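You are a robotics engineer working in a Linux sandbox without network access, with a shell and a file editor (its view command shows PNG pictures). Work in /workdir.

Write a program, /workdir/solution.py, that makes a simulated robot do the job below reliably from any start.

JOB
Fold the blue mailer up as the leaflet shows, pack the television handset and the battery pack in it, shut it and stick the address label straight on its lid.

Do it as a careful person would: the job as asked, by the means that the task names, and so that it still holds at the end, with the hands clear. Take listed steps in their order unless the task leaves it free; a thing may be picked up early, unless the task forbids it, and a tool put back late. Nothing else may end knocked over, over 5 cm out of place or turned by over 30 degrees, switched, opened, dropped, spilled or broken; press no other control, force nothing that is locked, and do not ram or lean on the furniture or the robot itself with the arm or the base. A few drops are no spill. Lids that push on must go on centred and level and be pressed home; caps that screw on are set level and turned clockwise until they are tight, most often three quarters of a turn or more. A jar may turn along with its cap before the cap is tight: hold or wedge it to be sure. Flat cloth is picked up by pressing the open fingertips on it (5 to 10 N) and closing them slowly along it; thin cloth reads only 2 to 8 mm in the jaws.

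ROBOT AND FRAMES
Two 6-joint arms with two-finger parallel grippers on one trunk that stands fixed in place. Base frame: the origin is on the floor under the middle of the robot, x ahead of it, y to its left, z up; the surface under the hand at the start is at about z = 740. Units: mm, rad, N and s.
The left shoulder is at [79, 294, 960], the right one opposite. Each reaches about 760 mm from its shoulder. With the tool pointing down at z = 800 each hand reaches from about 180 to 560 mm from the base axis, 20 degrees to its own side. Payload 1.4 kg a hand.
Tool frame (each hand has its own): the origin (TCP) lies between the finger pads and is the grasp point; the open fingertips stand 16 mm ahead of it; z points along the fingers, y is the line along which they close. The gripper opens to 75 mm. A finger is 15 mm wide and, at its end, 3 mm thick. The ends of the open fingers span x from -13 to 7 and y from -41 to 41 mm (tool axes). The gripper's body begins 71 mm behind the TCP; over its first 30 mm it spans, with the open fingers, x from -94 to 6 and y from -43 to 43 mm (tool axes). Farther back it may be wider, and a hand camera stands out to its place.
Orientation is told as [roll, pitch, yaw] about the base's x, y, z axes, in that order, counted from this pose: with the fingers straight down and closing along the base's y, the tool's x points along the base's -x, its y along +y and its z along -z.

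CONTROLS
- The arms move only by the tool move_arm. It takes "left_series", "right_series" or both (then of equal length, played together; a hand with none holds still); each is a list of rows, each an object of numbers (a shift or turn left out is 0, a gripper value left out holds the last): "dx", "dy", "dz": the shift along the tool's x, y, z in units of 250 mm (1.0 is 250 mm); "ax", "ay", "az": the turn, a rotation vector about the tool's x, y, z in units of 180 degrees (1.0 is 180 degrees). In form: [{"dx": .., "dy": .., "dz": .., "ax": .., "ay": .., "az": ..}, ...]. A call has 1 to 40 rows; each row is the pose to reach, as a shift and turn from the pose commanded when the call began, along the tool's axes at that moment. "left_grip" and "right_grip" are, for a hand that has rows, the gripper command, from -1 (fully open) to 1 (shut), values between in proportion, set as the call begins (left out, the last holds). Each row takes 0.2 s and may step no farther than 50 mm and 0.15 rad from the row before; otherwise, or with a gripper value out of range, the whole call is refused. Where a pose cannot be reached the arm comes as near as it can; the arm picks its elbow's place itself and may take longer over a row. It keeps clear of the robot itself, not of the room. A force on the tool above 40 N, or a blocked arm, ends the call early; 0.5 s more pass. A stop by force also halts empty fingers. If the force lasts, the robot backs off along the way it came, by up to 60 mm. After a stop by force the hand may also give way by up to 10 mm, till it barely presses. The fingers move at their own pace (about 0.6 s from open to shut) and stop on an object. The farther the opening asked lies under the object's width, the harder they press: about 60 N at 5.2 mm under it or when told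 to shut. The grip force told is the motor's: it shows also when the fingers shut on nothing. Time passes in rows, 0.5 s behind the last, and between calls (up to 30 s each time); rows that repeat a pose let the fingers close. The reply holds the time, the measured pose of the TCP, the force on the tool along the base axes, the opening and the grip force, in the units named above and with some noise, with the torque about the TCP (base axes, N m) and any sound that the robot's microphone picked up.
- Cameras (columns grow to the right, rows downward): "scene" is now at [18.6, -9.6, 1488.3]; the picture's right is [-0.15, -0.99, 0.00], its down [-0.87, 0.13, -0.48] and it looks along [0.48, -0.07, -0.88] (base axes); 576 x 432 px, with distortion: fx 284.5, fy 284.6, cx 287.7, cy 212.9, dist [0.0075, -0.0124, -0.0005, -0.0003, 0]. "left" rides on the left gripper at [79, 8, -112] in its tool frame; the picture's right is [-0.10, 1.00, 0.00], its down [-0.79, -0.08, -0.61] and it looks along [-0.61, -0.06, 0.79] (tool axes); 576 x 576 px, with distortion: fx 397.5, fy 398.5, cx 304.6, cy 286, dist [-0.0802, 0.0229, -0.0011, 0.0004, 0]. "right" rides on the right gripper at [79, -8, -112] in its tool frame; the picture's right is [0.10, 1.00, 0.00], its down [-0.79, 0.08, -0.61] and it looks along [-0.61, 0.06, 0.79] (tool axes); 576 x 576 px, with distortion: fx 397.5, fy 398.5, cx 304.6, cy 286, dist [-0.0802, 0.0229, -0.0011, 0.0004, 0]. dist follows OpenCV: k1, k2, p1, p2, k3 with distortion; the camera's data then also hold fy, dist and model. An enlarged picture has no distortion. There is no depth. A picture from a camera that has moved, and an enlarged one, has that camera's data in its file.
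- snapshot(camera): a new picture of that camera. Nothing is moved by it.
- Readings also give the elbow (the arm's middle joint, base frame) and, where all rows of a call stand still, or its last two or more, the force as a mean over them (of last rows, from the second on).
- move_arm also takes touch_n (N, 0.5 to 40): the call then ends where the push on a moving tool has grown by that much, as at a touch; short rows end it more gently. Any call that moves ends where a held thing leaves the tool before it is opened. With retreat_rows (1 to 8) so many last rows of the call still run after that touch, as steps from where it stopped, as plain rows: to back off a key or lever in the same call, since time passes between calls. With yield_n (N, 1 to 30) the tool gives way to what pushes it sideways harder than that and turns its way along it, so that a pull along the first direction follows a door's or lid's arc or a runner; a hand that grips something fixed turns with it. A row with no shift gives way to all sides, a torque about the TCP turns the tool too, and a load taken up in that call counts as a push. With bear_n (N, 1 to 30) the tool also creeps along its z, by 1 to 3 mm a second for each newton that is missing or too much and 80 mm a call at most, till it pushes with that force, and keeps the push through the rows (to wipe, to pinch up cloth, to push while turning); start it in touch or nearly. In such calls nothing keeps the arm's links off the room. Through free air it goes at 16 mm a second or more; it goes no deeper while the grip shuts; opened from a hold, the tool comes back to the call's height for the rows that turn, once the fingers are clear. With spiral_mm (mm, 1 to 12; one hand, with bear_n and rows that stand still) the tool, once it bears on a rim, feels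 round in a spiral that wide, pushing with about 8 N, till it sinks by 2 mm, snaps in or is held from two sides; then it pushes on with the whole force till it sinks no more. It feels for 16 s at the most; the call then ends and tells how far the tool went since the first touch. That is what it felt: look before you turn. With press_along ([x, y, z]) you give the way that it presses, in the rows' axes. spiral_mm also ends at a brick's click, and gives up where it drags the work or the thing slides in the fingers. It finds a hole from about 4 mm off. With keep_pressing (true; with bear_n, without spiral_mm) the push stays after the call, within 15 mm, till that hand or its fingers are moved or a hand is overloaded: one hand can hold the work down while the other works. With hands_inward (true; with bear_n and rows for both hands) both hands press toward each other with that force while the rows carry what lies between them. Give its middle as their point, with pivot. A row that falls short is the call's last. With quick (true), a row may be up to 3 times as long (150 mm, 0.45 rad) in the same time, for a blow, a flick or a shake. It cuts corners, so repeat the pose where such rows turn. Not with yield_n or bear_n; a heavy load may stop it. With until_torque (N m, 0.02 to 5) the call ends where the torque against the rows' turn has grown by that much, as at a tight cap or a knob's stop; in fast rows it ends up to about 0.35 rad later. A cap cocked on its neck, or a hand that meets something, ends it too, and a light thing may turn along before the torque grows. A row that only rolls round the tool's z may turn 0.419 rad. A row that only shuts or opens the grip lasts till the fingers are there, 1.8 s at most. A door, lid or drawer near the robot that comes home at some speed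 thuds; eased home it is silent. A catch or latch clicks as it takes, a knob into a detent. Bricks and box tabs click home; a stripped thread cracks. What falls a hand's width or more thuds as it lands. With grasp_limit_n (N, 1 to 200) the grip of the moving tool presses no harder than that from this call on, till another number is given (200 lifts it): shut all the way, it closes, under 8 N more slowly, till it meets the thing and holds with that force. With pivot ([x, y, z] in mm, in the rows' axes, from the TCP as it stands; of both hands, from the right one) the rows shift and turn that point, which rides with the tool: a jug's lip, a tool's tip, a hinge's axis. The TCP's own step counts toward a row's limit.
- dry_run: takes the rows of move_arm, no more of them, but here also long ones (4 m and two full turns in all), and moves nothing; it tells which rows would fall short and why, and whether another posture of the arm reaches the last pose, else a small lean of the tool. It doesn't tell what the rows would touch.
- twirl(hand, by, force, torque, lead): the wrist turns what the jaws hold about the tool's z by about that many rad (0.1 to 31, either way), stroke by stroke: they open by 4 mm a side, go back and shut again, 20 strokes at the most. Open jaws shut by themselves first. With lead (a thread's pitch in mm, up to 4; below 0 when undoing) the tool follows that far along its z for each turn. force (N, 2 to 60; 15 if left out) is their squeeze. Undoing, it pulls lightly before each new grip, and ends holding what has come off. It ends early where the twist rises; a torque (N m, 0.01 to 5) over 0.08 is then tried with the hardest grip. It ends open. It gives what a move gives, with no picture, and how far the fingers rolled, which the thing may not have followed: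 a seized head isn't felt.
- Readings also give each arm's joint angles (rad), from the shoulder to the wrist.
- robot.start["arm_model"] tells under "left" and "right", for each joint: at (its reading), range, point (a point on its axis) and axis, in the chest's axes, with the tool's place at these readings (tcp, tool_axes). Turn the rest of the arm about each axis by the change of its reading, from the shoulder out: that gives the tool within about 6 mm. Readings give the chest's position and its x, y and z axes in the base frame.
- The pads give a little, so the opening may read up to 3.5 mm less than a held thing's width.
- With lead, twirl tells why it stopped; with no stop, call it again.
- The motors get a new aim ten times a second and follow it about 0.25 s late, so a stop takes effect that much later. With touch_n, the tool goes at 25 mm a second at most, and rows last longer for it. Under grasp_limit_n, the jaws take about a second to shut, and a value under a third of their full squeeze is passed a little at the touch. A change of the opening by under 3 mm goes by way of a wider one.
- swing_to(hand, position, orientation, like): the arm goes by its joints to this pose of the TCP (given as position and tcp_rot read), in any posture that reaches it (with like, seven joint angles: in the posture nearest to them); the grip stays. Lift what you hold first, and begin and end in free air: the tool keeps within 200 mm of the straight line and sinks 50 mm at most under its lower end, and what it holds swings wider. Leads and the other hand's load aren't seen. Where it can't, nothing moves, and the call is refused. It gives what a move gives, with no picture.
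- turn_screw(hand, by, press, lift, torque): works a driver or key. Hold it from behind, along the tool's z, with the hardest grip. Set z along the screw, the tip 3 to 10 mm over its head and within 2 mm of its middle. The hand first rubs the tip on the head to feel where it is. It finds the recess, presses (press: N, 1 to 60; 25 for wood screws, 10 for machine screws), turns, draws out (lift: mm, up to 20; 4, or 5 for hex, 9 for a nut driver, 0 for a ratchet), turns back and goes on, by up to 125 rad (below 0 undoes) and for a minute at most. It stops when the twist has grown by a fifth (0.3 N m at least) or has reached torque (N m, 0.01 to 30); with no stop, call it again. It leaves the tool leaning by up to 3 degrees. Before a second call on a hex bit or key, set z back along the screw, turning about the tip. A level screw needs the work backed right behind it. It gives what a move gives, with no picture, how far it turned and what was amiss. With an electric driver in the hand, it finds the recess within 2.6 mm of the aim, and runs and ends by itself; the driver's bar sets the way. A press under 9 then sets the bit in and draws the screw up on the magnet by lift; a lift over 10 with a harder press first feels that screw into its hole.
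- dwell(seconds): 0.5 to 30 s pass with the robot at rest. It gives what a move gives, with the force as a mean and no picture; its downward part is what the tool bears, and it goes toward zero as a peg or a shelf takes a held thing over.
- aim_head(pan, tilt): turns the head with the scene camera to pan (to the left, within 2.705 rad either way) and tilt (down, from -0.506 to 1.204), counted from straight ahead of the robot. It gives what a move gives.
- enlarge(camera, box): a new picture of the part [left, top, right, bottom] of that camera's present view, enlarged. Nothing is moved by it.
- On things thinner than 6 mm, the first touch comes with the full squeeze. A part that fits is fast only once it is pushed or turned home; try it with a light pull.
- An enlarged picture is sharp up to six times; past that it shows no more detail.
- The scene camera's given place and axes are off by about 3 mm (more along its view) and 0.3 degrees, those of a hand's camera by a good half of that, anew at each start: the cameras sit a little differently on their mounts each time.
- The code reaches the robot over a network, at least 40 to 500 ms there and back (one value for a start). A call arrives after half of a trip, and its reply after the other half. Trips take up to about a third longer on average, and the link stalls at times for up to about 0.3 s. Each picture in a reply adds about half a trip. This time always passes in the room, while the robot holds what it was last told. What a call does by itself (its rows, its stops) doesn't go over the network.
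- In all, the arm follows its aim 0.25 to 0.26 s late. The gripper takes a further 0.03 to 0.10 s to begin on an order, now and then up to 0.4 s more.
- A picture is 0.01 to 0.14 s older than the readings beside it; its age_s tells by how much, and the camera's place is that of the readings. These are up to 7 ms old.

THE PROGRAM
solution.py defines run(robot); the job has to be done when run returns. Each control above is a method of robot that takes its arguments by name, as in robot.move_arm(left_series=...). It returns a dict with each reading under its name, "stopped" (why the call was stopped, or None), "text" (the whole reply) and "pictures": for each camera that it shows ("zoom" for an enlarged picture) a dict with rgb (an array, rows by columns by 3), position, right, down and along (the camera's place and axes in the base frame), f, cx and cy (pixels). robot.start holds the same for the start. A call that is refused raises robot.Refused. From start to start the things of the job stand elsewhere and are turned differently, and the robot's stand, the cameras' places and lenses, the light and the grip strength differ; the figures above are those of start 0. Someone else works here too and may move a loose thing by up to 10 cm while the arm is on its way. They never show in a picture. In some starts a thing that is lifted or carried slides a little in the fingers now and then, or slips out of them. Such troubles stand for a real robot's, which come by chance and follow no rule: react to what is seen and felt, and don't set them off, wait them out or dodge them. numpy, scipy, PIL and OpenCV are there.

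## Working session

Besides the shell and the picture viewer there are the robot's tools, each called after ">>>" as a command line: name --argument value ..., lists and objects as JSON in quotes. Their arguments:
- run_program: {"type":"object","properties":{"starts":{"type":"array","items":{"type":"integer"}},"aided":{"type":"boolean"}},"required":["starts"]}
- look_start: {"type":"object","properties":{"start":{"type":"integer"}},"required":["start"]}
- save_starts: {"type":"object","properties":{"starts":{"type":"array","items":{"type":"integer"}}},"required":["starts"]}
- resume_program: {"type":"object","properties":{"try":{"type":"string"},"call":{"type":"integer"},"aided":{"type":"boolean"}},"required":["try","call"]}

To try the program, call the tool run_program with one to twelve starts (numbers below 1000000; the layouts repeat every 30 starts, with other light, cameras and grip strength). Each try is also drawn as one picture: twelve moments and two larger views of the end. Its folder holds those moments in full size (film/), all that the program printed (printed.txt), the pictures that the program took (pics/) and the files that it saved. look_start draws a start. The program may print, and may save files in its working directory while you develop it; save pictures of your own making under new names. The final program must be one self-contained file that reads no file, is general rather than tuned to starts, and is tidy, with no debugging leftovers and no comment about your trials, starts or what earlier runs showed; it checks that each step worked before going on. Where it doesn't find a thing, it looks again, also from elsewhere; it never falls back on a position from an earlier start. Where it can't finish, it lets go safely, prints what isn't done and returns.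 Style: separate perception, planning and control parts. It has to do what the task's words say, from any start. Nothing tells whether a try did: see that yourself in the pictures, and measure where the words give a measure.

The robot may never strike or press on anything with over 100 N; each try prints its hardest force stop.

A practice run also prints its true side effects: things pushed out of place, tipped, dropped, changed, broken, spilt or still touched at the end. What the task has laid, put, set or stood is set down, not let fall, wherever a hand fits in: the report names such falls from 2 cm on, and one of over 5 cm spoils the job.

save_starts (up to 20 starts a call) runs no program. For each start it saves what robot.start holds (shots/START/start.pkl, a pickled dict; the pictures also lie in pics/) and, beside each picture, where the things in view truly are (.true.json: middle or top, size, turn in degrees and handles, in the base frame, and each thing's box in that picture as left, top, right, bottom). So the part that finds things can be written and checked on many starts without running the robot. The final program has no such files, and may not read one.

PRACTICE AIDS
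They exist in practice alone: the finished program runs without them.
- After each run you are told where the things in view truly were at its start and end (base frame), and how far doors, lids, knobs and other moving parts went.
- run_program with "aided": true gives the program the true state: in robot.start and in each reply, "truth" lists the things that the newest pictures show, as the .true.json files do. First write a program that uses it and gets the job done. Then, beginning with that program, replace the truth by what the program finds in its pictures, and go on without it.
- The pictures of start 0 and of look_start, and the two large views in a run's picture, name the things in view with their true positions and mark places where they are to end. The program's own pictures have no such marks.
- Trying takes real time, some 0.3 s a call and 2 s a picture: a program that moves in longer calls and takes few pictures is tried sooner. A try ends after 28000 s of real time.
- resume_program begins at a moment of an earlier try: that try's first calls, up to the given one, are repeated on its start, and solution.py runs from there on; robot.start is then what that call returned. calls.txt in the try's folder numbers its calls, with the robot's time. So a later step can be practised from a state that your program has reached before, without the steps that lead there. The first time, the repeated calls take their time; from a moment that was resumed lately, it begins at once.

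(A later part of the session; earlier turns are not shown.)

```bash
cd /workdir && cat src/b_perception.py src/b_things.py
```

```text
# ======================================================================================
# Perception: pictures, the flat blank and the calibration of the hands against it
# ======================================================================================

CARD_TINT = 0.75            # log(blue / red) of the card, over that of the table


class Picture:
    """A picture with its camera's lens and place, and its colours measured against the table's."""

    def __init__(self, data):
        self.rgb = cv2.GaussianBlur(data["rgb"].astype(np.float32), (0, 0), 0.7)
        self.position = vec(*data["position"])
        self.axes = Rotation.from_matrix(
            np.column_stack([data["right"], data["down"], data["along"]])).as_matrix()
        self.focal = vec(data["f"], data.get("fy", data["f"]))
        self.centre = vec(data["cx"], data["cy"])
        self.distortion = data.get("dist", np.zeros(5))
        self.size = vec(*self.rgb.shape[1::-1])
        self.reading = None
        red, green, blue = np.log(self.rgb + 6).transpose(2, 0, 1)
        layers = np.dstack([blue - red, 2 * green - red - blue, self.rgb.sum(2)])
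        table = self._table_colour(layers)
        self.blue = (layers[..., 0] - table[0]) / CARD_TINT
        self.green = layers[..., 1] - table[1]
        self.light = layers[..., 2] / table[2]

    def _table_colour(self, layers):
        """The colour that the greener of the plain pixels on the table top have."""
        x, y = np.mgrid[270:640:4.0, -560:460:4.0]
        seen = self.sample(layers, self.project(np.stack([x, y, x * 0 + TABLE], -1))).reshape(-1, 3)
        plain = seen[(np.abs(seen[:, 0]) < 0.3) & (seen[:, 2] > 150) & (seen[:, 1] > 0.05)]
        if len(plain) < 30:
            return vec(0, 0.14, np.percentile(layers[..., 2], 80))
        return np.median(plain[plain[:, 1] >= np.percentile(plain[:, 1], 25)], 0)

    def moved(self, change):
        """The same picture with its camera shifted and turned (mm, rad)."""
        other = copy(self)
        other.position = self.position + change[:3]
        other.axes = rotation(change[3:]) @ self.axes
        return other

    def project(self, points):
        local = (points - self.position) @ self.axes
        flat = np.clip(local[..., :2] / np.maximum(local[..., 2:], 1), -1.3, 1.3)
        k1, k2, p1, p2, k3 = self.distortion
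        x, y = flat[..., 0], flat[..., 1]
        r2 = x * x + y * y
        gain = 1 + r2 * (k1 + r2 * (k2 + r2 * k3))
        bent = np.stack([x * gain + 2 * p1 * x * y + p2 * (r2 + 2 * x * x),
                         y * gain + 2 * p2 * x * y + p1 * (r2 + 2 * y * y)], -1)
        return bent * self.focal + self.centre

    def sample(self, layer, pixels):
        """A layer's values at pixels; not a number outside the picture."""
        pixels = pixels.astype(np.float32)
        return cv2.remap(layer, pixels[..., 0], pixels[..., 1], cv2.INTER_LINEAR,
                         borderMode=cv2.BORDER_CONSTANT, borderValue=np.nan)


class TopView:
    """A picture laid out on a level plane: rows run along x and columns along y."""

    def __init__(self, picture, height, cell, low=(100, -680), high=(860, 680)):
        self.low, self.cell = vec(*low), cell
        x, y = np.meshgrid(np.arange(low[0], high[0], cell), np.arange(low[1], high[1], cell),
                           indexing="ij")
        self.points = np.stack([x, y, np.full(x.shape, TABLE + height)], -1)
        pixels = picture.project(self.points)
        self.blue, self.green, self.light = (
            picture.sample(layer, pixels) for layer in (picture.blue, picture.green, picture.light))
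        self.card = self.blue > 0.5
        self.table = (np.abs(self.blue) < 0.2) & (self.green > -0.08) & (self.light > 0.5)


def blank_mask(yaw, cell, radius):
    """The flat blank turned by a yaw, on a square grid round the middle of its base."""
    mask = np.zeros((2 * radius + 1,) * 2, np.uint8)
    for panel in PANELS.values():
        corners = (panel.outline @ turn(UP, yaw).T)[:, 1::-1] / cell + radius
        cv2.fillPoly(mask, [np.round(corners * 16).astype(np.int32)], 1, shift=4)
    return mask


def match_blank(picture, near=None):
    """A coarse place of the flat blank, anywhere or near a given one; None if there is none."""
    cell, radius = 5.0, 62
    view = TopView(picture, CARD, cell)
    evidence = np.pad(view.card.astype(np.float32) - view.table, radius)
    allowed = np.ones(view.card.shape, bool)
    yaws = np.arange(-180, 180, 3.0)
    if near:
        allowed = np.linalg.norm(view.points - near.origin, axis=-1) < 70
        yaws = near.yaw + np.arange(-12, 13, 3.0)
    best, place = 0.0, None
    for yaw in yaws:
        mask = blank_mask(yaw, cell, radius).astype(np.float32)
        template = 3 * mask - 2 * cv2.dilate(mask, np.ones((7, 7)))
        score = cv2.matchTemplate(evidence, template, cv2.TM_CCORR) * allowed / mask.sum()
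        if score.max() > best:
            best, place = score.max(), Place(*view.points.reshape(-1, 3)[score.argmax(), :2], yaw)
    return place if best > (0.15 if near else 0.6) else None


def _rim():
    """Points along the flat blank's outer edge, and the directions away from the card."""
    mask = cv2.morphologyEx(blank_mask(0, 1.0, 300), cv2.MORPH_CLOSE, np.ones((7, 7)))
    points, normals = [], []
    for panel in PANELS.values():
        for a, b in zip(panel.outline, np.roll(panel.outline, -1, 0)):
            count = int(np.linalg.norm(b - a) / 6)
            normal = np.cross(unit(b - a), UP)
            for point in (a + (b - a) * (i + 0.5) / count for i in range(count)):
                u, v = (point + 5 * normal)[:2].round().astype(int) + 300
                at_tab = abs(point[0]) > 224 and 15 < abs(point[1]) < 41
                at_notch = abs(point[0]) < 12 and point[1] < 0
                if not (mask[u, v] or at_tab or at_notch):
                    points.append(point)
                    normals.append(normal)
    return np.array(points), np.array(normals)


RIM_POINTS, RIM_NORMALS = _rim()


def find_rim(picture, place, reach):
    """Where the picture steps from card to table, across the rim and within `reach` px of it."""
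    points = place.world(RIM_POINTS)
    pixels = picture.project(points)
    normals = unit(picture.project(place.world(RIM_POINTS + RIM_NORMALS)) - pixels + 1e-9)
    steps = np.arange(-reach - 4, reach + 4.1, 0.5)
    lines = pixels[:, None] + steps[:, None] * normals[:, None]
    blue, light = picture.sample(picture.blue, lines), picture.sample(picture.light, lines)
    valid = (blue[:, :-16] > 0.6) & (blue[:, 16:] < 0.35) & (light[:, 16:] > 0.55)
    fall = np.where(valid, blue[:, 6:-10] - blue[:, 10:-6], 0)
    found = fall.max(1) > 0.2
    near_peak = np.abs(np.arange(fall.shape[1]) - fall.argmax(1)[:, None]) <= 3
    weights = (np.maximum(fall, 0) * near_peak)[found]
    shifts = weights @ steps[8:-8] / weights.sum(1)
    return points[found], pixels[found] + shifts[:, None] * normals[found], normals[found]


def fit_blank(picture, place):
    """The place of the flat blank, refined from a coarse one; None if it does not fit."""
    for reach in (14, 7, 3):
        points, targets, normals = find_rim(picture, place, reach)
        if len(points) < 60:
            return None
        local = place.local(points)
        fit = least_squares(
            lambda p: ((picture.project(Place(*p).world(local)) - targets) * normals).sum(1),
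            vec(place.x, place.y, place.yaw), loss="soft_l1", f_scale=1.0)
        place = Place(*fit.x)
    return place


Sighting = namedtuple("Sighting", "place position axes spread")


def sight_blank(picture, guess):
    """The camera's pose against the flat blank, as if that lay exactly at the guess."""
    coarse = match_blank(picture, guess)
    if coarse is None:
        return None
    twist = np.radians(guess.yaw - coarse.yaw) * UP
    change = np.r_[guess.world(coarse.local(picture.position)) - picture.position, twist]
    scale = vec(1, 1, 1, 0.004, 0.004, 0.004)

    def misfit(trial):
        off = ((picture.moved(trial).project(points) - targets) * normals).sum(1)
        return np.r_[off, trial / scale / 40]

    for reach in (30, 18, 10, 5, 3):
        points, targets, normals = find_rim(picture.moved(change), guess, reach)
        if len(points) < 30:
            return None
        fit = least_squares(misfit, change, loss="soft_l1" if reach > 10 else "cauchy",
                            f_scale=max(0.7, reach / 8), x_scale=scale)
        change = fit.x
    if np.median(np.abs(fit.fun)) > 0.8:
        return None
    seen = picture.moved(change)
    return Sighting(guess, seen.position, seen.axes, 2 * np.linalg.inv(fit.jac.T @ fit.jac))


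class Calibration:
    """How far the joints and the cameras' mounts are off, from sightings of the flat blank."""
    SCENE = 0
    MOUNT = {SCENE: slice(0, 6), RIGHT: slice(6, 12), LEFT: slice(12, 18)}
    JOINTS = {RIGHT: slice(18, 24), LEFT: slice(24, 30)}
    PRIOR = np.r_[2.5, 2.5, 4, [0.004] * 3, [1.2, 1.2, 1.8, 0.002, 0.002, 0.002] * 2,
                  [0.015, 0.015, 0.015, 0.06, 0.06, 0.06] * 2]
    NOISE = {SCENE: vec(0.3, 0.3, 0.3, 3e-4, 3e-4, 3e-4),
             RIGHT: vec(1, 1, 1, 0.005, 0.005, 0.005), LEFT: vec(1, 1, 1, 0.005, 0.005, 0.005)}

    def __init__(self, hands, pictures):
        self.hands = hands
        self.mounts = {}
        for side, hand in hands.items():
            picture = Picture(pictures[hand.name])
            self.mounts[side] = (hand.read_axes.T @ (picture.position - hand.read_tcp),
                                 hand.read_axes.T @ picture.axes)
        self.values = np.zeros(30)
        self.places = []
        self.sightings = []

    def reading(self, camera, picture):
        """What the robot says of a camera's pose: the pose itself, or its arm's joints."""
        if camera == self.SCENE:
            return picture.position, picture.axes
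        (shift, mount), hand = self.mounts[camera], self.hands[camera]
        axes = picture.axes @ mount.T
        return hand.arm.solve(picture.position - axes @ shift, axes, hand.joints)[0]

    def pose(self, camera, reading, values):
        if camera == self.SCENE:
            position, axes = reading
        else:
            tcp, tool_axes = self.hands[camera].arm.pose(reading + values[self.JOINTS[camera]])
            shift, mount = self.mounts[camera]
            position, axes = tcp + tool_axes @ shift, tool_axes @ mount
        error = values[self.MOUNT[camera]]
        return position + axes @ error[:3], axes @ rotation(error[3:])

    def picture(self, camera, data):
        """A picture with its camera's pose corrected."""
        picture = Picture(data)
        picture.reading = self.reading(camera, picture)
        picture.position, picture.axes = self.pose(camera, picture.reading, self.values)
        return picture

    def learn(self, place, pictures):
        """Take in pictures of the blank lying near one place; tell how many each camera gave."""
        counts = dict.fromkeys(self.MOUNT, 0)
        for camera, picture in pictures:
            sighting = sight_blank(picture, place)
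            if sighting:
                spread = sighting.spread + np.diag(self.NOISE[camera] ** 2)
                whiten = np.linalg.inv(np.linalg.cholesky(spread))
                self.sightings.append((len(self.places), camera, picture.reading, sighting, whiten))
                counts[camera] += 1
        self.places.append(vec(place.x, place.y, place.yaw))
        fit = least_squares(self._misfit, np.r_[self.values, np.ravel(self.places)],
                            loss="soft_l1", f_scale=2.0,
                            x_scale=np.r_[self.PRIOR, np.ones(3 * len(self.places))])
        self.values, self.places = fit.x[:30], list(fit.x[30:].reshape(-1, 3))
        for side, hand in self.hands.items():
            hand.recalibrate(self.values[self.JOINTS[side]])
        log("calibration", counts, np.degrees(self.values[18:]), self.values[:18] / self.PRIOR[:18], "rms", np.sqrt((fit.fun[:-30 - 3 * len(self.places)].reshape(-1, 6) ** 2).mean(1)), self.places)  # DEV
        return counts

    def _misfit(self, unknowns):
        values, places, rows = unknowns[:30], unknowns[30:].reshape(-1, 3), []
        for index, camera, reading, seen, whiten in self.sightings:
            place = Place(*places[index])
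            position, axes = self.pose(camera, reading, values)
            back = seen.place.axes @ place.axes.T
            rows.append(whiten @ np.r_[seen.place.world(place.local(position)) - seen.position,
                                       rotvec(back @ axes @ seen.axes.T)])
        return np.r_[np.ravel(rows), values / self.PRIOR, np.ravel(places - self.places) / 30]


# ======================================================================================
# Perception: the loose things
# ======================================================================================

Thing = namedtuple("Thing", "name length width bottom top")
HANDSET = Thing("television handset", 136, 42, 0, 17)
BATTERY = Thing("battery pack", 60, 45, 0, 16)
LABEL = Thing("address label", 85, 62, 75, 75)
FEEDER = Thing("label feeder", 122, 122, 0, 75)


def corners(thing, margin=0.0):
    """A thing's corners in its own frame, whose x runs along its length."""
    x, y = thing.length / 2 + margin, thing.width / 2 + margin
    return np.array([(a * x, b * y, z) for z in (thing.top, thing.bottom)
                     for a, b in ((1, 1), (-1, 1), (-1, -1), (1, -1))], float)


def feeder_of(label):
    """The feeder's place from that of the label, whose x points to its free end."""
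    return Place(*label.world(-40 * U)[:2], label.yaw)


def ramp(values, zero, one):
    return np.clip((values - zero) / (one - zero), 0, 1)


def outline_layer(picture, thing):
    """For each pixel, from 0 to 1, how far it may belong to the thing."""
    if thing is LABEL:
        return (ramp(picture.light - 2.5 * picture.green, 1.3, 1.55)
                * ramp(np.abs(picture.blue), 0.55, 0.35))
    foreign = [ramp(picture.green, -0.04, -0.11), ramp(picture.light, 0.6, 0.35),
               ramp(picture.blue, -0.25, -0.6)]
    return np.max(foreign, 0) * ramp(picture.blue, 0.45, 0.25)


def looks_like(picture, thing, place):
    """Whether the print and the surroundings at a place are those of the thing."""
    def share(mask, margin=-3.0, shift=0.0):
        face = place.world(corners(thing, margin)[:4] + shift * U)
        total, area = cover(mask.astype(np.float32), picture.project(face))
        return total / max(area, 1)

    if thing is BATTERY:
        return share((picture.green > 0.3) & (picture.blue < -0.6)) > 0.5
    if thing is HANDSET:
        red = (picture.green < -0.3) & (picture.blue < -0.3)
        keys = picture.light > 1.2 * cv2.blur(picture.light, (15, 15))
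        return 0.002 < share(red) < 0.1 and share(keys) > 0.03
    dark = (picture.light < 0.8) & (picture.blue < 0.5)
    return 0.02 < share(picture.light < 1.15) < 0.5 and share(dark, 20) - share(dark) / 3 > 0.3


def cover(layer, polygon):
    """The sum of a layer over a convex polygon, and the polygon's area."""
    low = np.clip(np.floor(polygon.min(0)).astype(int) - 1, 0, None)
    patch = layer[low[1]:max(int(polygon[:, 1].max()) + 3, 0),
                  low[0]:max(int(polygon[:, 0].max()) + 3, 0)]
    if patch.size == 0:
        return 0.0, 0.0
    fine = np.zeros(np.array(patch.shape) * 4, np.uint8)
    hull = cv2.convexHull(np.round(((polygon - low) * 4 + 1.5) * 16).astype(np.int32))
    cv2.fillConvexPoly(fine, hull, 255, shift=4)
    mask = cv2.resize(fine, patch.shape[::-1], interpolation=cv2.INTER_AREA) / 255
    return (mask * patch).sum(), mask.sum()


def climb(score, start, steps, rounds=5):
    """Maximise a score by trying steps along each unknown, halving them round by round."""
    best, value = np.array(start, float), score(start)
    for size in 0.5 ** np.arange(rounds):
        for _ in range(8):
            before = value
            for move in np.vstack([steps, -steps]) * size:
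                trial = score(best + move)
                if trial > value:
                    best, value = best + move, trial
            if value == before:
                break
    return best, value


def find_thing(picture, thing, near=None):
    """Where a thing lies (its yaw is that of its length, up to a half turn), or None."""
    layer = outline_layer(picture, thing)
    scale = picture.focal[0] / np.linalg.norm(picture.position - vec(400, 0, TABLE))
    layer = np.maximum(layer, _small_holes(layer, (50 * scale) ** 2))

    def score(p):
        total, area = cover(layer, picture.project(Place(*p).world(corners(thing))))
        return total - area / 2

    for guess in _candidates(picture, thing, layer, near):
        place = Place(*climb(score, guess, np.diag([4.0, 4.0, 4.0]))[0])
        outline = picture.project(place.world(corners(thing)))
        total, area = cover(layer, outline)
        wide_total, wide_area = cover(layer, picture.project(place.world(corners(thing, 10))))
        whole = (outline > 0).all() and (outline < picture.size).all() and total > 0.82 * area
        alone = wide_total - total < 0.4 * (wide_area - area)
        if DEV.get("v"): print("   cand", thing.name, guess, whole, round(total / max(area, 1), 2), round((wide_total - total) / max(wide_area - area, 1), 2), looks_like(picture, thing, place))  # DEV
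        if whole and alone and looks_like(picture, thing, place):
            return replace(place, yaw=180 + wrap(place.yaw, 180))
    return None


def _small_holes(layer, largest):
    labels, _ = ndimage.label(layer < 0.5)
    holes = (np.bincount(labels.ravel()) < largest)[labels] & (labels > 0)
    return cv2.dilate(holes.astype(np.float32), np.ones((3, 3)))


def _candidates(picture, thing, layer, near):
    """The few places where a patch of about the thing's shape stands out best."""
    cell, radius = 4.0, 24
    view = TopView(picture, thing.top, cell)
    layer = np.nan_to_num(picture.sample(layer, picture.project(view.points)), nan=0.6)
    layer = np.pad(layer, radius, constant_values=0.6)
    grid = np.stack(np.mgrid[-radius:radius + 1, -radius:radius + 1], -1) * cell
    yaws, scores = np.arange(0, 180, 10.0), []
    for yaw in yaws:
        beyond = (np.abs(grid @ turn(UP, yaw)[:2, :2]) - corners(thing)[0, :2]).max(-1)
        inner, ring = beyond < 0, (beyond > 8) & (beyond < 24)
        template = (inner / inner.sum() - ring / ring.sum()).astype(np.float32)
        scores.append(cv2.matchTemplate(layer, template, cv2.TM_CCORR))
    best, turns = np.max(scores, 0), yaws[np.argmax(scores, 0)]
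    if near:
        best[np.linalg.norm(view.points - near.origin, axis=-1) > 170] = 0
    best[view.points[..., 0] > (620 if thing is LABEL else 780)] = 0
    for _ in range(6):
        index = np.unravel_index(best.argmax(), best.shape)
        if best[index] < 0.45:
            return
        yield vec(*view.points[index][:2], turns[index])
        best[np.linalg.norm(view.points - view.points[index], axis=-1) < 50] = 0
```

```bash
cd /workdir && cat dev/dev.py dev/aided.py dev/r2.py dev/h.py dev/build.py dev/sheet.py dev/clear.py; cat /tmp/t3.py
```

```text
# ---- development helpers (never part of the final file) ----
import os, pickle, time
np.set_printoptions(precision=1, suppress=True, linewidth=200)
TRUTHNAME = {'front': 'front wall', 'back': 'back wall', 'lid': 'lid', 'flap': 'tuck flap'}
SHORT = {'front': 'F', 'back': 'B', 'lid': 'L', 'flap': 'T'}
for s_, w_ in ((1, 'right'), (-1, 'left')):
    for k_, t_, a_ in (('front ear', 'front ear', 'fe'), ('back ear', 'back ear', 'be'), ('wing', 'lid wing', 'w'), ('outer', 'outer wall', 'o'), ('top', 'wall top', 't'), ('inner', 'inner wall', 'i')):
        TRUTHNAME[k_, s_] = w_ + ' ' + t_; SHORT[k_, s_] = w_[0].upper() + a_
DEV = {'n': 0, 'truth': {}, 'file': None, 'place': None, 'tag': '', 'echo': False}
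def log(*a):
    line = ' '.join(str(x) for x in a)
    if DEV['echo']: print(line); return
    if DEV['file'] is None: DEV['file'] = open('log.txt', 'w')
    DEV['file'].write(line + '\n'); DEV['file'].flush()
def take_truth(reply):
    for t in reply.get('truth') or []: DEV['truth'][t['name']] = t
def true_angles():
    return {k: DEV['truth'].get('blue mailer ' + n, {'now': 0.0})['now'] for k, n in TRUTHNAME.items()}
def true_place(name='blue mailer'):
    t = DEV['truth'][name]; return Place(t['centre'][0], t['centre'][1], t['yaw'])
def angle_text(A): return ' '.join(f'{SHORT[k]}={a:.0f}' for k, a in A.items() if abs(a) > 1.5)
def truth_text():
    if 'blue mailer' not in DEV['truth']: return ''
    p = true_place(); return f"box({p.x:.0f},{p.y:.0f},{p.yaw:.0f},t{DEV['truth']['blue mailer'].get('tilt')}) " + angle_text(true_angles())
def trace(body, name, reply):
    import sys
    DEV['n'] += 1; take_truth(reply)
    f = sys._getframe(2); names = []
    while f and len(names) < 2:
        if f.f_code.co_name not in ('go', 'call', 'wait', '<lambda>', '<listcomp>', '<dictcomp>', 'move'): names.append(f.f_code.co_name)
        f = f.f_back
    o = f"[{DEV['n']}] {'<'.join(names)}"
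    if 'left_position' in reply:
        P = DEV['place'] or Place(0, 0, 0); o += f" t={reply['t']:.0f}"
        for h in body.hands.values():
            if np.linalg.norm(h.read_tcp - getattr(h, 'logged', 0)) > 1.5 or abs(h.gap - getattr(h, 'lgap', 0)) > 1.5:
                o += f" |{h.name[0]}{P.local(h.point()).round().astype(int)} F{(h.force @ P.axes).round().astype(int)} g{h.gap:.0f}"; h.logged = h.read_tcp; h.lgap = h.gap
        for line in reply['text'].split('\n'):
            if line and not line.startswith(('t:', 'left_', 'right_', 'chest', 'head', 'left joints', 'right joints', 'stops so far')): o += '\n      > ' + line[:200]
    if type(body.robot).__name__ == 'Sim': o += ' ' + truth_text() + '   ' + body.robot.contacts()
    elif reply.get('truth'): o += ' ' + truth_text()
    if not (DEV.get('quiet') and any(q in names[0] for q in DEV['quiet'])): log(o.rstrip())
def guarded(f):
    def run(robot):
        import traceback
        t0 = time.time(); take_truth(robot.start)
        try: f(robot)
        except Exception as e: log(traceback.format_exc()); print('EXC', repr(e)[:150])
        log('real time', round(time.time() - t0))
    return run
def enc(x, memo):
    t = type(x)
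    if t.__name__ in ('Thing',): return ('@thing', x.name)
    if isinstance(x, tuple) and hasattr(x, '_fields'): return ('@nt', t.__name__, [enc(v, memo) for v in x])
    if t in (list, tuple): return t(enc(v, memo) for v in x)
    if t is dict: return ('@dict', [(enc(k, memo), enc(v, memo)) for k, v in x.items()])
    if globals().get(t.__name__) is t and hasattr(x, '__dict__'):
        if id(x) in memo: return ('@ref', id(x))
        memo[id(x)] = 1
        return ('@obj', t.__name__, id(x), {k: enc(v, memo) for k, v in vars(x).items() if k not in ('robot', 'go') and not (t.__name__ == 'Picture' and k in ('rgb', 'blue', 'green', 'light'))})
    return x
def dec(x, memo):
    if type(x) is tuple and x and isinstance(x[0], str):
        if x[0] == '@thing': return [t for t in (HANDSET, BATTERY, LABEL, FEEDER) if t.name == x[1]][0]
        if x[0] == '@nt': return globals()[x[1]](*[dec(v, memo) for v in x[2]])
        if x[0] == '@dict': return {dec(k, memo): dec(v, memo) for k, v in x[1]}
        if x[0] == '@ref': return memo[x[1]]
        if x[0] == '@obj':
            o = memo[x[2]] = object.__new__(globals()[x[1]]); o.__dict__.update({k: dec(v, memo) for k, v in x[3].items()}); return o
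    if type(x) in (list, tuple): return type(x)(dec(v, memo) for v in x)
    return x
def checkpoint(job, name):
    if type(job.body.robot).__name__ == 'Sim': return
    job.body.wait(0.5); job.body.sounds = ''
    pickle.dump((enc(job, {}), DEV['n'], DEV['truth']), open(f'ck_{name}.pkl', 'wb')); log(f"=== checkpoint {name} at call {DEV['n']}"); print('ck', name, DEV['n'])
def restore(robot, run, name):
    import glob
    x, DEV['n'], DEV['truth'] = pickle.load(open(glob.glob(f'/workdir/runs/{run}*/ck_{name}.pkl')[0], 'rb'))
    job = dec(x, {}); job.body.robot = robot; job.go = job.body.go; DEV['place'] = job.mailer.place; take_truth(robot.start)
    for h in job.hands.values():
        before = h.read_tcp; h.read(robot.start); log('restored', h.name, h.read_tcp - before)
    return job
OFF7 = {RIGHT: np.radians([-0.39, 0.54, -0.61, 1.64, 0.94, 5.43]), LEFT: np.radians([1.61, -0.31, 1.52, -4.2, 2.5, 0.26])}
def aided_look(self, camera='scene'):
    self.body.call('snapshot', camera=camera)
    self.mailer = Mailer(true_place(), true_angles()); DEV['place'] = self.mailer.place
Job.look = aided_look
def shot(j,tag='',cams=()):
    p=j.mailer.place; j.eyes.scene(p.world([(u,v,w) for u in(-260,260) for v in(-130,260) for w in(0,150)]))
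    for s in cams: j.eyes.hand(s)
    t=true_place(); b=j.bias; j.mailer=Mailer(Place(t.x+b[0],t.y+b[1],t.yaw+b[2]),true_angles()); DEV['place']=j.mailer.place; log('##',tag,truth_text())
@guarded
def run(robot):
    j=Job(robot); j.park(gaps={1:OPEN,-1:OPEN}); j.find_blank()
    j.calibrate(first_stations(j.mailer.place))
    j.square_up(Place(305,10,-90),(np.zeros((76,136)),(100,-680),10.))
    j.go({},{1:OPEN,-1:OPEN})
    j.calibrate(working_stations(j.mailer)); log('placed',j.mailer.place,true_place())
    p,t=j.mailer.place,true_place(); j.bias=[p.x-t.x,p.y-t.y,p.yaw-t.yaw]
    checkpoint(j,'flat')
    for k in range(4):
        j.open_wing(); shot(j,'wing',[LEFT])
        if j.mailer.angles['wing',LEFT]>8: break
    j.lift_by_wing(); shot(j,'lift',[LEFT])
    checkpoint(j,'ajar')
    j.fold_back_wall(j.mailer.way((0,-25,CARD),tool(U,20,heading(135))),105,105); j.lift_off(SIDES); j.park(); shot(j,'pass1')
    p=j.mailer.place
    j.slide([p,Place(385,p.y,-90)],{s:vec(130*s,-10,CARD) for s in SIDES}); j.park(); shot(j,'slid')
    checkpoint(j,'half')
    j.fold_back_wall(j.mailer.way((5,-30,CARD),tool(U,41,V)),123,142); j.park(); shot(j,'pass2')
    checkpoint(j,'back')
import glob
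open('/tmp/all.py','w').write(''.join(open(f).read() for f in sorted(glob.glob('/workdir/src/*.py'))))
for f_ in ['/tmp/all.py','/workdir/dev/dev.py','/workdir/dev/sim.py','/workdir/dev/aided.py']: exec(compile(open(f_).read(),f_,'exec'))
from PIL import Image,ImageDraw
DEV['echo']=True
ITEMS=[('television handset',(136,42,18),Place(380,380,30),.11,(30,30,30)),('battery pack',(60,45,16),Place(520,360,10),.08,(230,200,30))]
def film(sim,calls=None,n=12,eye=(-250,-420,330),at=(0,20,50),cols=4,size=(380,300),f=560,out='/workdir/pics/s.png',place=None,times=None):
    F=[x for x in sim.frames if calls is None or calls[0]<=x[1]<=calls[1]]; P=place or sim.place()[0]; ims=[]
    for i in (np.linspace(0,len(F)-1,n).round().astype(int) if times is None else [np.argmin([abs(x[0]-t) for x in F]) for t in times]):
        im=Image.fromarray(sim.draw(P.world(eye),P.world(at),size,f,F[i][2])); ImageDraw.Draw(im).text((3,3),f'[{F[i][1]}] {F[i][0]:.1f}',fill=(200,0,0),font_size=14); ims.append(np.array(im))
    while len(ims)%cols: ims.append(ims[0]*0)
    Image.fromarray(np.vstack([np.hstack(ims[k:k+cols]) for k in range(0,len(ims),cols)])).save(out)
class Eyes:
    def __init__(s,body): pass
def keep(sim,j,name):
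    pickle.dump((sim.save(),{s:(tuple(h.told[:4]),vars(h.told.way),h.sag) for s,h in j.hands.items()}),open(f'/tmp/state_{name}.pkl','wb'))
def back(sim,j,name):
    st,H=pickle.load(open(f'/tmp/state_{name}.pkl','rb')); sim.load(st); r=sim.reply()
    for s,h in j.hands.items(): h.read(r); h.told=Row(*H[s][0],Way(**H[s][1])); h.sag=H[s][2]
    j.look()
exec(open('/workdir/dev/clear.py').read())
DEV['quiet']=('park','aided_look','reach','bear')
"""python3 dev/build.py [extra dev files...] -> solution.py ; 'final' strips development lines"""
import sys,glob,re
src=''.join(open(f).read() for f in sorted(glob.glob('/workdir/src/*.py')))
if sys.argv[1:]==['final']:
    src=''.join(l for l in src.splitlines(True) if not l.rstrip().endswith('# DEV'))
else:
    src+=open('/workdir/dev/dev.py').read()+''.join('\n'+open(f).read() for f in sys.argv[1:])
compile(src,'solution.py','exec'); open('/workdir/solution.py','w').write(src); print(len(src.splitlines()),'lines')
import sys,glob
from PIL import Image,ImageDraw
def sheet(files,out,cols=3,w=576):
    ims=[Image.open(f).convert('RGB') for f in files]
    ims=[i.resize((w,int(i.height*w/i.width)),Image.LANCZOS) for i in ims]
    h=max(i.height for i in ims); rows=(len(ims)+cols-1)//cols
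    W=Image.new('RGB',(w*min(cols,len(ims)),h*rows))
    for k,(i,f) in enumerate(zip(ims,files)):
        ImageDraw.Draw(i).text((3,3),f.split('/')[-1][:-4],fill=(255,0,0),font_size=14); W.paste(i,((k%cols)*w,(k//cols)*h))
    W.save(out)
if __name__=='__main__':
    run=sorted(glob.glob('/workdir/runs/'+sys.argv[1]+'*'))[-1]
    cols=int(sys.argv[2]); w=int(sys.argv[3]); fs=[]
    for p in sys.argv[4:]: fs+=sorted(glob.glob(run+'/'+(p if '/' in p else 'pics/'+p)+'*.png'))
    sheet(fs,'/workdir/pics/s.png',cols,w); print(run,len(fs))
"""clearances of a hand pose in my model (design aid)"""
def pose_sim(sim,place,angles):
    sim.d.qpos[sim.hq]=np.radians([angles.get(k,0) for k in sim.keys]); a=sim.m.joint('box').qposadr[0]
    sim.d.qpos[a:a+3]=place.origin/1000; sim.d.qpos[a+3:a+7]=np.roll(Rotation.from_matrix(place.axes).as_quat(),1)
def put(sim,side,way,gap=0,q0=None):
    h=HAND_NAME[side]; A=sim.arms[h]; q,e=A.solve(way.tcp,way.axes,A.home if q0 is None else q0)
    if e>1:
        q=A.home
        H=Way(*A.pose(q),at=np.zeros(3))
        for s_ in(.25,.5,.75,1): w=H.toward(way,s_); q,e=A.solve(w.tcp,w.axes,q)
    sim.d.qpos[sim.jq[h]]=q
    for f in(1,-1): sim.d.qpos[sim.m.joint(f'{h}f{f}').qposadr[0]]=gap/2000
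    return q,e,np.degrees(np.minimum(q-A.low,A.high-q))
def gaps_of(sim,side,skip=(),other=True,lim=40):
    m,d=sim.m,sim.d; mujoco.mj_kinematics(m,d); h=HAND_NAME[side]; out={}
    if not hasattr(sim,'gn'): sim.gn=[m.geom(i).name for i in range(m.ngeom)]
    for i,a in enumerate(sim.gn):
        if not a.startswith(h) or 'link1' in a: continue
        for k,b in enumerate(sim.gn):
            if b.startswith(h) or ('tab' in b and b!='table') or 'link1' in b or (not other and b.startswith(('left','right'))): continue
            pa=a.split('_')[1]
            if any(pa.replace('+','').replace('-','') in s[0].split(',') and b.startswith(s[1]) for s in skip): continue
            if b!='table' and np.linalg.norm(d.geom_xpos[i]-d.geom_xpos[k])>m.geom_rbound[i]+m.geom_rbound[k]+lim/1000: continue
            x=mujoco.mj_geomDistance(m,d,i,k,lim/1000,None)*1000
            if x<lim-.1: key=(pa.replace('+','').replace('-',''),b); out[key]=min(out.get(key,99),x)
    return out
def report(sim,side,way,gap=0,skip=(),n=5,tag='',other=True):
    q,e,mar=put(sim,side,way,gap); g=gaps_of(sim,side,skip,other)
    print(tag,HAND_NAME[side][0],'REACH %.0f'%e if e>1 else '','jm%d=%.0f'%(mar.argmin()+1,mar.min()),' '.join(f'{a}>{b}:{x:.0f}' for (a,b),x in sorted(g.items(),key=lambda t:t[1])[:n]))
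def search(sim,side,fway,grid,gap=0,skip=(),n=5,other=False,soft={'f0':8,'f1':5,'f2':2}):
    import itertools; res=[]
    for p in itertools.product(*grid):
        q,e,mar=put(sim,side,fway(*p),gap)
        if e>1 or mar.min()<6: continue
        g={k:x+soft.get(k[0],0) for k,x in gaps_of(sim,side,skip,other).items()}; k=min(g,key=g.get) if g else None
        res.append((round(g[k]) if g else 40,p,k,round(mar.min())))
    res.sort(key=lambda r:-r[0]); print('  ',len(res),'ok;',' | '.join(f'{p} {c} {k and k[0]+">"+k[1]} jm{jm}' for c,p,k,jm in res[:n])); return res
exec(open('/workdir/dev/h.py').read())
import sys
DEV['quiet']+=('fold_back',)
for x,rest,H,a,b in((310,22,((0,-25,CARD),tool(U,20,heading(135))),105,105),(385,48,((5,-30,CARD),tool(U,41,V)),123,142))[int(sys.argv[1]):][:1]:
  for u in(-74,-80,-86,-92):
    DEV['u']=u
    sim=Sim(Place(x,17,-90),[]); j=Job(sim); j.park(gaps={1:0,-1:0}); sim.set_angles({'back':rest,('wing',LEFT):22}); sim.run(.5,None); j.look()
    j.fold_back_wall(j.mailer.way(*H),a,b); print(u,truth_text())
```

```bash
cd /workdir && cat dev/sim.py; ls runs; ls runs/025*; ls runs/025*/pics runs/025*/film
```

```text
"""My own rough physics model (from measurements) with the robot's call interface."""
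import mujoco, pickle, time
from copy import deepcopy
from scipy.spatial import ConvexHull
def nm(k): return k if isinstance(k,str) else k[0].replace(' ','_')+('R' if k[1]>0 else 'L')
TRUTHNAME={'front':'front wall','back':'back wall','lid':'lid','flap':'tuck flap'}
for s_,w_ in((1,'right'),(-1,'left')):
    for k_,t_ in(('front ear','front ear'),('back ear','back ear'),('wing','lid wing'),('outer','outer wall'),('top','wall top'),('inner','inner wall')): TRUTHNAME[k_,s_]=w_+' '+t_
def S(a,k=1e-3): return ' '.join(f'{x*k:.6g}' for x in np.ravel(a))
def QU(R): return S(np.roll(Rotation.from_matrix(R).as_quat(),1),1)
def finger_pieces(s):
    L=[(16,-6,8,3),(0,-19.5,8,6),(-15,-32,8,8),(-36,-50,9,15),(-58,-90,10,22)]
    return [np.array([(x,s*y,z) for z,a,b,t in L[i:i+2] for x in(a,b) for y in(0,t)],float) for i in range(4)]
def cyl(c0,c1,r,n=12):
    c0,c1=np.array(c0,float),np.array(c1,float); z=unit(c1-c0); x=unit(np.cross(z,[.3,.5,.81])); y=np.cross(z,x)
    return np.array([c+r*(x*cos(a)+y*sin(a)) for c in(c0,c1) for a in np.arange(n)*360/n])
def box(lo,hi): return np.array([(x,y,z) for x in(lo[0],hi[0]) for y in(lo[1],hi[1]) for z in(lo[2],hi[2])],float)
def hand_pieces(side):
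    return {'body':box((-94,-43,-90),(6,43,-60)),'motor':cyl((-44,0,-88),(-44,0,-170),35),'stick':cyl((0,0,-105),(85,-8*side,-125),7,6),
            'cam':(box((-21,-21,-25),(21,21,2))@turn(V,-37.6).T+(79,-8*side,-112))}
class Refused(Exception): pass
class Sim:
    Refused=Refused
    def __init__(s,place,items=(),feeder=None,mu=(1.0,0.5,0.4),seed=0,kk=1.0,neg=25):
        st=pickle.load(open('/workdir/shots/7/start.pkl','rb')); s.model=st['arm_model']; s.shapes=[]; meshes=[]
        def geom(name,body,P,col,cls,mass=None):
            meshes.append(f'<mesh name="{name}" vertex="{S(P)}" inertia="convex"/>'); s.shapes.append((name,body,P,col))
            return f'<geom name="{name}" type="mesh" mesh="{name}" class="{cls}" '+(f'mass="{mass}"' if mass else '')+'/>'
        s.arms={h:Arm(s.model[h],vec(0,0,960)) for h in('left','right')}; X=''; act=''; excl=''
        for side in SIDES:
            h=HAND_NAME[side]; A=s.arms[h]; close=''
            for j in range(6):
                X+=f'<body name="{h}{j}" gravcomp="1"><joint name="{h}{j}" pos="{S(A.points[j])}" axis="{S(A.axes[j],1)}" ref="{A.home[j]}" range="{A.low[j]} {A.high[j]}" armature="{.032 if j<3 else .002}" damping="{5 if j<3 else 1.2}" frictionloss="{[.35,1.05,.95,.07,.07,.07][j]}" solimpfriction=".99 .999 .001" solreffriction=".004 1"/>'
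                X+=f'<inertial pos="{S((A.points[j]+A.points[min(j+1,5)])/2)}" mass="{[.3,1.4,1,.45,.4,.3][j]}" diaginertia=".001 .001 .001"/>'; close+='</body>'
                act+=f'<position joint="{h}{j}" kp="{80 if j<3 else 10}"/>'
                if j in(1,2): X+=geom(f'{h}_link{j}',f'{h}{j}',cyl(A.points[j],A.points[j+1],34),(225,225,225),h)
                if j==3:
                    X+=geom(f'{h}_wrist',f'{h}{j}',cyl(A.points[3]-A.axes[3]*35,A.points[3]+A.axes[3]*35,34),(70,70,70),h)
                    X+=geom(f'{h}_wrist2',f'{h}{j}',cyl(A.tcp+A.tool@(-44,0,-166)+A.axes[4]*-35,A.tcp+A.tool@(-44,0,-166)+A.axes[4]*55,33),(70,70,70),h)
            X+=f'<body name="{h}tool" pos="{S(A.tcp)}" quat="{QU(A.tool)}" gravcomp="1">'
            for n,P in hand_pieces(side).items(): X+=geom(f'{h}_{n}',h+'tool',P,(90,90,90),h,.08)
            for f in(1,-1):
                X+=f'<body name="{h}f{f}" gravcomp="1"><joint name="{h}f{f}" type="slide" axis="0 {f} 0" range="0 .0375" solreflimit=".004 1" solimplimit=".99 .999 .001" armature=".3" damping="60"/>'
                for i,P in enumerate(finger_pieces(f)): X+=geom(f'{h}_f{"+" if f>0 else "-"}{i}',f'{h}f{f}',P,(140,120,110),h,.01)
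                X+='</body>'; act+=f'<position joint="{h}f{f}" kp="23000" forcerange="-60 60"/>'
            X+='</body>'+close
        def slab(out,panel,name):
            P=out.copy()
            lines=[PANELS[k] for k in PANELS if PANELS[k].parent==name]+([panel] if panel.parent else [])
            for L in lines:
                n=np.cross(L.axis,UP); d=(P-L.hinge)@n; sg=np.sign(d.mean())
                P+=np.where(np.abs(d)<.5,sg*1.15,0)[:,None]*n
            return np.vstack([P+UP*1.1,P-UP*1.1])
        def body(k):
            p=PANELS[k]; n=nm(k); o=''
            area=abs(np.cross(p.outline,np.roll(p.outline,-1,0))[:,2].sum())/2; m=area*.5e-6
            if p.parent is None:
                o+=f'<body name="base" pos="{S(place.origin)}" quat="{QU(place.axes)}"><freejoint name="box"/>'
                parts=[((-89.5,-52.9),(89.5,52.9))]+[((min(a*93,a*97.2),-52.9),(max(a*93,a*97.2),52.9)) for a in(1,-1)]
                for i,(lo,hi) in enumerate(parts): o+=geom(f'base{i}','base',box((*lo,0),(*hi,2.2)),(60,110,190),'card',m if i==0 else 1e-4)
            else:
                d=(p.outline-p.hinge)@np.cross(p.axis,UP); on=p.outline[np.abs(d)<.5]@p.axis; K=kk*.25*(on.max()-on.min())/108
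                o+=f'<body name="{n}"><joint name="{n}" pos="{S(p.hinge)}" axis="{S(p.axis,1)}" range="{np.radians(-neg)} {np.radians(140)}" stiffness="{K}" damping="{K*.03}" frictionloss="{K*.017}" armature="2e-5" solreflimit=".004 1" solimplimit=".97 .99 .001"/>'
                o+=geom(n,n,slab(p.outline,p,k),(60,110,190),'card',m)
                if k[0]=='inner':
                    for a in(1,-1): o+=geom(f'{n}tab{a}',n,np.array([(k[1]*u,a*v,w) for u,v in((224,17),(227.3,19.5),(227.3,36.5),(224,39)) for w in(0,2.2)]),(220,220,240),'card',1e-5)
            return o+''.join(body(c) for c in PANELS if PANELS[c].parent==k)+'</body>'
        X+=body('base'); s.items=items
        for name,size,pl,mass,col in items:
            n=name.split()[0]; X+=f'<body name="{n}" pos="{S(pl.origin+UP*size[2]/2)}" quat="{QU(pl.axes)}"><freejoint/>'+geom(n,n,box(-np.array(size)/2,np.array(size)/2),col,'item',mass)+'</body>'
        X+=geom('plate','world',box((-100,-450,800),(150,450,848)),(50,50,55),'plate')
        if feeder: X+=geom('feeder','world',feeder.world(box((-60,-60,0),(60,60,75))),(40,40,50),'item')
        s.shapes.append(('table','world',box((150,-550,730),(800,550,740)),(130,150,135)))
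        xml=f'''<mujoco><compiler angle="radian" autolimits="true"/><option timestep=".002" integrator="implicitfast" cone="elliptic" impratio="10"><flag multiccd="enable"/></option>
<default><geom solref=".004 1" solimp=".97 .995 .001" condim="3"/>
<default class="left"><geom contype="1" conaffinity="14" friction="{mu[0]}" priority="2"/></default><default class="right"><geom contype="2" conaffinity="13" friction="{mu[0]}" priority="2"/></default>
<default class="card"><geom contype="4" conaffinity="7" friction="{mu[2]}"/></default><default class="item"><geom contype="4" conaffinity="7" friction=".6" priority="1"/></default><default class="plate"><geom contype="8" conaffinity="0"/></default></default>
<asset>{''.join(meshes)}</asset><worldbody><geom name="table" type="plane" pos="0 0 .74" size="2 2 1" contype="4" conaffinity="7" friction="{mu[1]}" priority="1"/>{X}</worldbody>
<equality>{''.join(f'<joint joint1="{h}f1" joint2="{h}f-1" solref=".004 1" solimp=".99 .999 .001"/>' for h in s.arms)}</equality>
<contact><exclude body1="leftf1" body2="leftf-1"/>{''.join(f'<exclude body1="{nm(("outer",a))}" body2="{nm(("inner",a))}"/>' for a in SIDES)}</contact><actuator>{act}</actuator></mujoco>'''
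        s.m=mujoco.MjModel.from_xml_string(xml); s.d=mujoco.MjData(s.m); m=s.m
        s.jq={h:np.array([m.joint(f'{h}{j}').qposadr[0] for j in range(6)]) for h in s.arms}; s.ja={'right':np.arange(6),'left':np.arange(8,14)}
        s.keys=[k for k in PANELS if k!='base']; s.hq=np.array([m.joint(nm(k)).qposadr[0] for k in s.keys])
        s.qc={h:A.home.copy() for h,A in s.arms.items()}; s.cmd={h:A.pose(A.home) for h,A in s.arms.items()}; s.g={h:.0375 for h in s.arms}; s.gc=dict(s.g)
        for h in s.arms:
            for f in(1,-1): s.d.qpos[m.joint(f'{h}f{f}').qposadr[0]]=.0375
        s.frames=[]; s.seen={}; s.n=0; s.rec=False; s.verbose=True; s.run(0.1,None); s.start=dict(s.reply(),arm_model=s.model)
    def save(s): return deepcopy((s.d.qpos.copy(),s.d.qvel.copy(),s.m.qpos_spring.copy(),s.qc,s.cmd,s.g,s.gc,s.m.actuator_forcerange.copy()))
    def load(s,x):
        q,v,r,s.qc,s.cmd,s.g,s.gc,fr=deepcopy(x); s.d.qpos[:]=q; s.d.qvel[:]=v; s.m.qpos_spring[s.hq]=r[s.hq]; s.m.actuator_forcerange[:]=fr; mujoco.mj_forward(s.m,s.d)
    def set_angles(s,A):
        for k,a in A.items(): i=s.hq[s.keys.index(k)]; s.d.qpos[i]=s.m.qpos_spring[i]=np.radians(a)
    def run(s,T,path):
        m,d=s.m,s.d; f=np.zeros(6)
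        for i in range(int(round(T/.02))):
            for h in s.arms:
                if path and h in path:
                    Q=path[h]; t=np.clip((i*.02-.15)/.2,0,len(Q)-1); k=min(int(t),len(Q)-2); s.qc[h]=Q[k]+(Q[k+1]-Q[k])*(t-k)
                d.ctrl[s.ja[h]]=s.qc[h]; s.gc[h]+=np.clip(s.g[h]-s.gc[h],-.0013,.0013); d.ctrl[s.ja[h][-1]+1:s.ja[h][-1]+3]=s.gc[h]
            mujoco.mj_step(m,d,10)
            q=d.qpos[s.hq]; r=m.qpos_spring[s.hq]; y=np.radians(12)
            r=np.maximum(r,.55*(q-y)); r=np.where(.68*(q-y)>r,r+(.68*(q-y)-r)*.02/8,r); m.qpos_spring[s.hq]=r
            if i%3==0:
                for c in range(d.ncon):
                    a,b=m.geom(d.contact.geom1[c]).name,m.geom(d.contact.geom2[c]).name
                    if b.startswith(('left','right')) and not a.startswith(('left','right')): a,b=b,a
                    if a.startswith(('left','right')):
                        mujoco.mj_contactForce(m,d,c,f); s.seen[a,b]=max(s.seen.get((a,b),0),np.linalg.norm(f[:3]))
            if s.rec and i%10==0: s.frames.append((d.time,s.n,d.qpos.copy()))
    def place(s):
        b=s.d.body('base'); R=b.xmat.reshape(3,3); return Place(*(b.xpos[:2]*1000),np.degrees(np.arctan2(R[1,0],R[0,0]))),np.degrees(np.arccos(min(1,R[2,2])))
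    def angles(s): return dict(zip(s.keys,np.degrees(s.d.qpos[s.hq])))
    def reply(s):
        pl,tilt=s.place(); r={'t':round(s.d.time,1),'stopped':None,'text':'','pictures':{},'chest position':[0,0,960.]}
        r['truth']=[{'name':'blue mailer','centre':[pl.x,pl.y,741],'yaw':pl.yaw,'tilt':round(tilt)}]+[{'name':'blue mailer '+TRUTHNAME[k],'now':a} for k,a in s.angles().items()]
        for name,*_ in s.items:
            b=s.d.body(name.split()[0]); R=b.xmat.reshape(3,3); r['truth'].append({'name':name,'centre':(b.xpos*1000).round(1).tolist(),'yaw':np.degrees(np.arctan2(R[1,0],R[0,0])),'tilt':round(np.degrees(np.arccos(min(1,R[2,2]))))})
        for h,A in s.arms.items():
            q=s.d.qpos[s.jq[h]]; p,R=A.pose(q); w=-np.linalg.solve(A.jacobian(q,np.zeros(3)).T,(s.qc[h]-q)*np.r_[[8e4]*3,[1e4]*3])
            r.update({h+'_position':p,h+'_tcp_rot':Rotation.from_matrix(R@TOOL_DOWN).as_euler('xyz'),h+'_joint angles':np.insert(q,2,0),h+'_wrist_force':w[:3],h+'_torque':w[3:]/1000,
                      h+'_finger_gap':sum(s.d.joint(f'{h}f{f}').qpos[0] for f in(1,-1))*1000,h+'_grasp_force':abs(s.d.actuator_force[s.ja[h][-1]+1])})
        return r
    def move_arm(s,left_series=None,right_series=None,left_grip=None,right_grip=None,grasp_limit_n=None,**k):
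        path={}; s.n+=1
        for h,rows,g in(('left',left_series,left_grip),('right',right_series,right_grip)):
            if not rows: continue
            p0,R0=s.cmd[h]; Q=[s.qc[h]]; prev=(p0,R0); assert len(rows)<=40
            for r in rows:
                p=p0+R0@vec(*(r.get(a,0) for a in('dx','dy','dz')))*250; R=R0@rotation(vec(*(r.get(a,0) for a in('ax','ay','az')))*np.pi)
                assert np.linalg.norm(p-prev[0])<=50 and np.linalg.norm(rotvec(R@prev[1].T))<=.15; prev=(p,R)
                q,e=s.arms[h].solve(p,R,Q[-1]); Q.append(q)
                if e>1: print('SIM falls short',h,p.round(),round(e,1))
            s.cmd[h]=prev; path[h]=Q; n=len(rows)
            if g is not None: s.g[h]=(1-g)/2*.0375-(.0026 if g==1 else 0)
            if grasp_limit_n: a=s.ja[h][-1]+1; s.m.actuator_forcerange[a:a+2]=(-min(60,grasp_limit_n),60)
        s.run(n*.2+.7,path); return s.reply()
    def dwell(s,seconds): s.n+=1; s.run(seconds,None); return s.reply()
    def snapshot(s,camera): return {'truth':s.reply()['truth'],'pictures':{},'text':'','stopped':None}
    def contacts(s):
        o={}
        for (a,b),f in s.seen.items():
            if f>.3 and not(a[:5]==b[:5]): o.setdefault(a.replace('left_','L.').replace('right_','R.'),[]).append(f'{b}:{f:.0f}')
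        s.seen={}; return ' '.join(f'{a}>{",".join(v)}' for a,v in sorted(o.items()))
    def draw(s,eye,at,size=(400,300),f=520,qpos=None):
        d=s.d
        if qpos is not None: d=mujoco.MjData(s.m); d.qpos[:]=qpos; mujoco.mj_kinematics(s.m,d)
        eye=np.array(eye,float); z=unit(at-eye); x=unit(np.cross(z,UP)); C=np.array([x,np.cross(z,x),z]); Wd,H=size
        im=np.full((H,Wd,3),245,np.uint8); Z=np.zeros((H,Wd)); ID=np.zeros((H,Wd),np.int32); gx,gy=np.meshgrid((np.arange(Wd)-Wd/2)/f,(np.arange(H)-H/2)/f); fid=0
        for name,body,P,col in s.shapes:
            if name=='plate' or 'link1' in name: continue
            b=d.body(body); Pw=P@b.xmat.reshape(3,3).T+b.xpos*1000; Pc=(Pw-eye)@C.T
            if Pc[:,2].min()<20 and name!='table': continue
            hull=ConvexHull(Pc); eqs=np.unique(hull.equations.round(4),axis=0)
            for e in eqs:
                if e[3]<=0: continue
                on=Pc[np.abs(Pc@e[:3]+e[3])<.15]
                if len(on)<3: continue
                mask=np.zeros((H,Wd),np.uint8)
                if name=='table':
                    if abs((e[:3]@C)[2])<.9: continue
                    mask[:]=1
                else: cv2.fillConvexPoly(mask,cv2.convexHull((on[:,:2]/on[:,2:]*f+(Wd/2,H/2)).round().astype(np.int32)),1)
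                yy,xx=np.nonzero(mask); inv=np.clip(-(gx[yy,xx]*e[0]+gy[yy,xx]*e[1]+e[2])/e[3],0 if name=='table' else 1/on[:,2].max(),1 if name=='table' else 1/on[:,2].min()); k=inv>Z[yy,xx]; yy,xx=yy[k],xx[k]
                Z[yy,xx]=inv[k]; im[yy,xx]=np.array(col)*(.65+.35*((e[:3]@C)@unit(vec(-.3,-.4,.85)))); fid+=1; ID[yy,xx]=fid if name[:4] not in('left','righ') else hash(name)%9999+1000
        im[(ID!=np.roll(ID,1,0))|(ID!=np.roll(ID,1,1))]//=2
        return im
002_start0
003_start0
004_start7
005_start7
006_start2
007_start2
008_start2
008_start7
009_start7
010_start7
011_start7
012_start7
013_start7
014_start7
015_start7
016_start7
017_start7
018_start7
019_start7
020_start7
021_start0
021_start1
021_start11
021_start16
021_start17
021_start18
021_start4
021_start5
021_start8
021_start9
022_start9
023_start15
024_start15
025_start15
calls.txt
ck_ajar.pkl
ck_back.pkl
ck_flat.pkl
ck_half.pkl
film
film.png
log.txt
pics
printed.txt
solution.py
runs/025_start15/film:
00_0s.png
01_13s.png
02_35s.png
03_47s.png
04_60s.png
05_80s.png
06_102s.png
07_123s.png
08_149s.png
09_177s.png
10_211s.png
11_250s.png

runs/025_start15/pics:
000_left.json
000_left.png
000_right.json
000_right.png
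000_scene.json
000_scene.png
002_scene.json
002_scene.png
003_zoom.json
003_zoom.png
005_right.json
005_right.png
006_left.json
006_left.png
009_right.json
009_right.png
010_left.json
010_left.png
012_right.json
012_right.png
013_left.json
013_left.png
016_zoom.json
016_zoom.png
025_scene.json
025_scene.png
026_zoom.json
026_zoom.png
037_scene.json
037_scene.png
038_zoom.json
038_zoom.png
042_right.json
042_right.png
043_left.json
043_left.png
046_right.json
046_right.png
047_left.json
047_left.png
049_right.json
049_right.png
050_left.json
050_left.png
053_right.json
053_right.png
054_left.json
054_left.png
056_zoom.json
056_zoom.png
067_zoom.json
067_zoom.png
068_left.json
068_left.png
077_zoom.json
077_zoom.png
078_left.json
078_left.png
087_zoom.json
087_zoom.png
088_left.json
088_left.png
097_zoom.json
097_zoom.png
098_left.json
098_left.png
108_zoom.json
108_zoom.png
109_left.json
109_left.png
121_zoom.json
121_zoom.png
130_zoom.json
130_zoom.png
145_zoom.json
145_zoom.png
```

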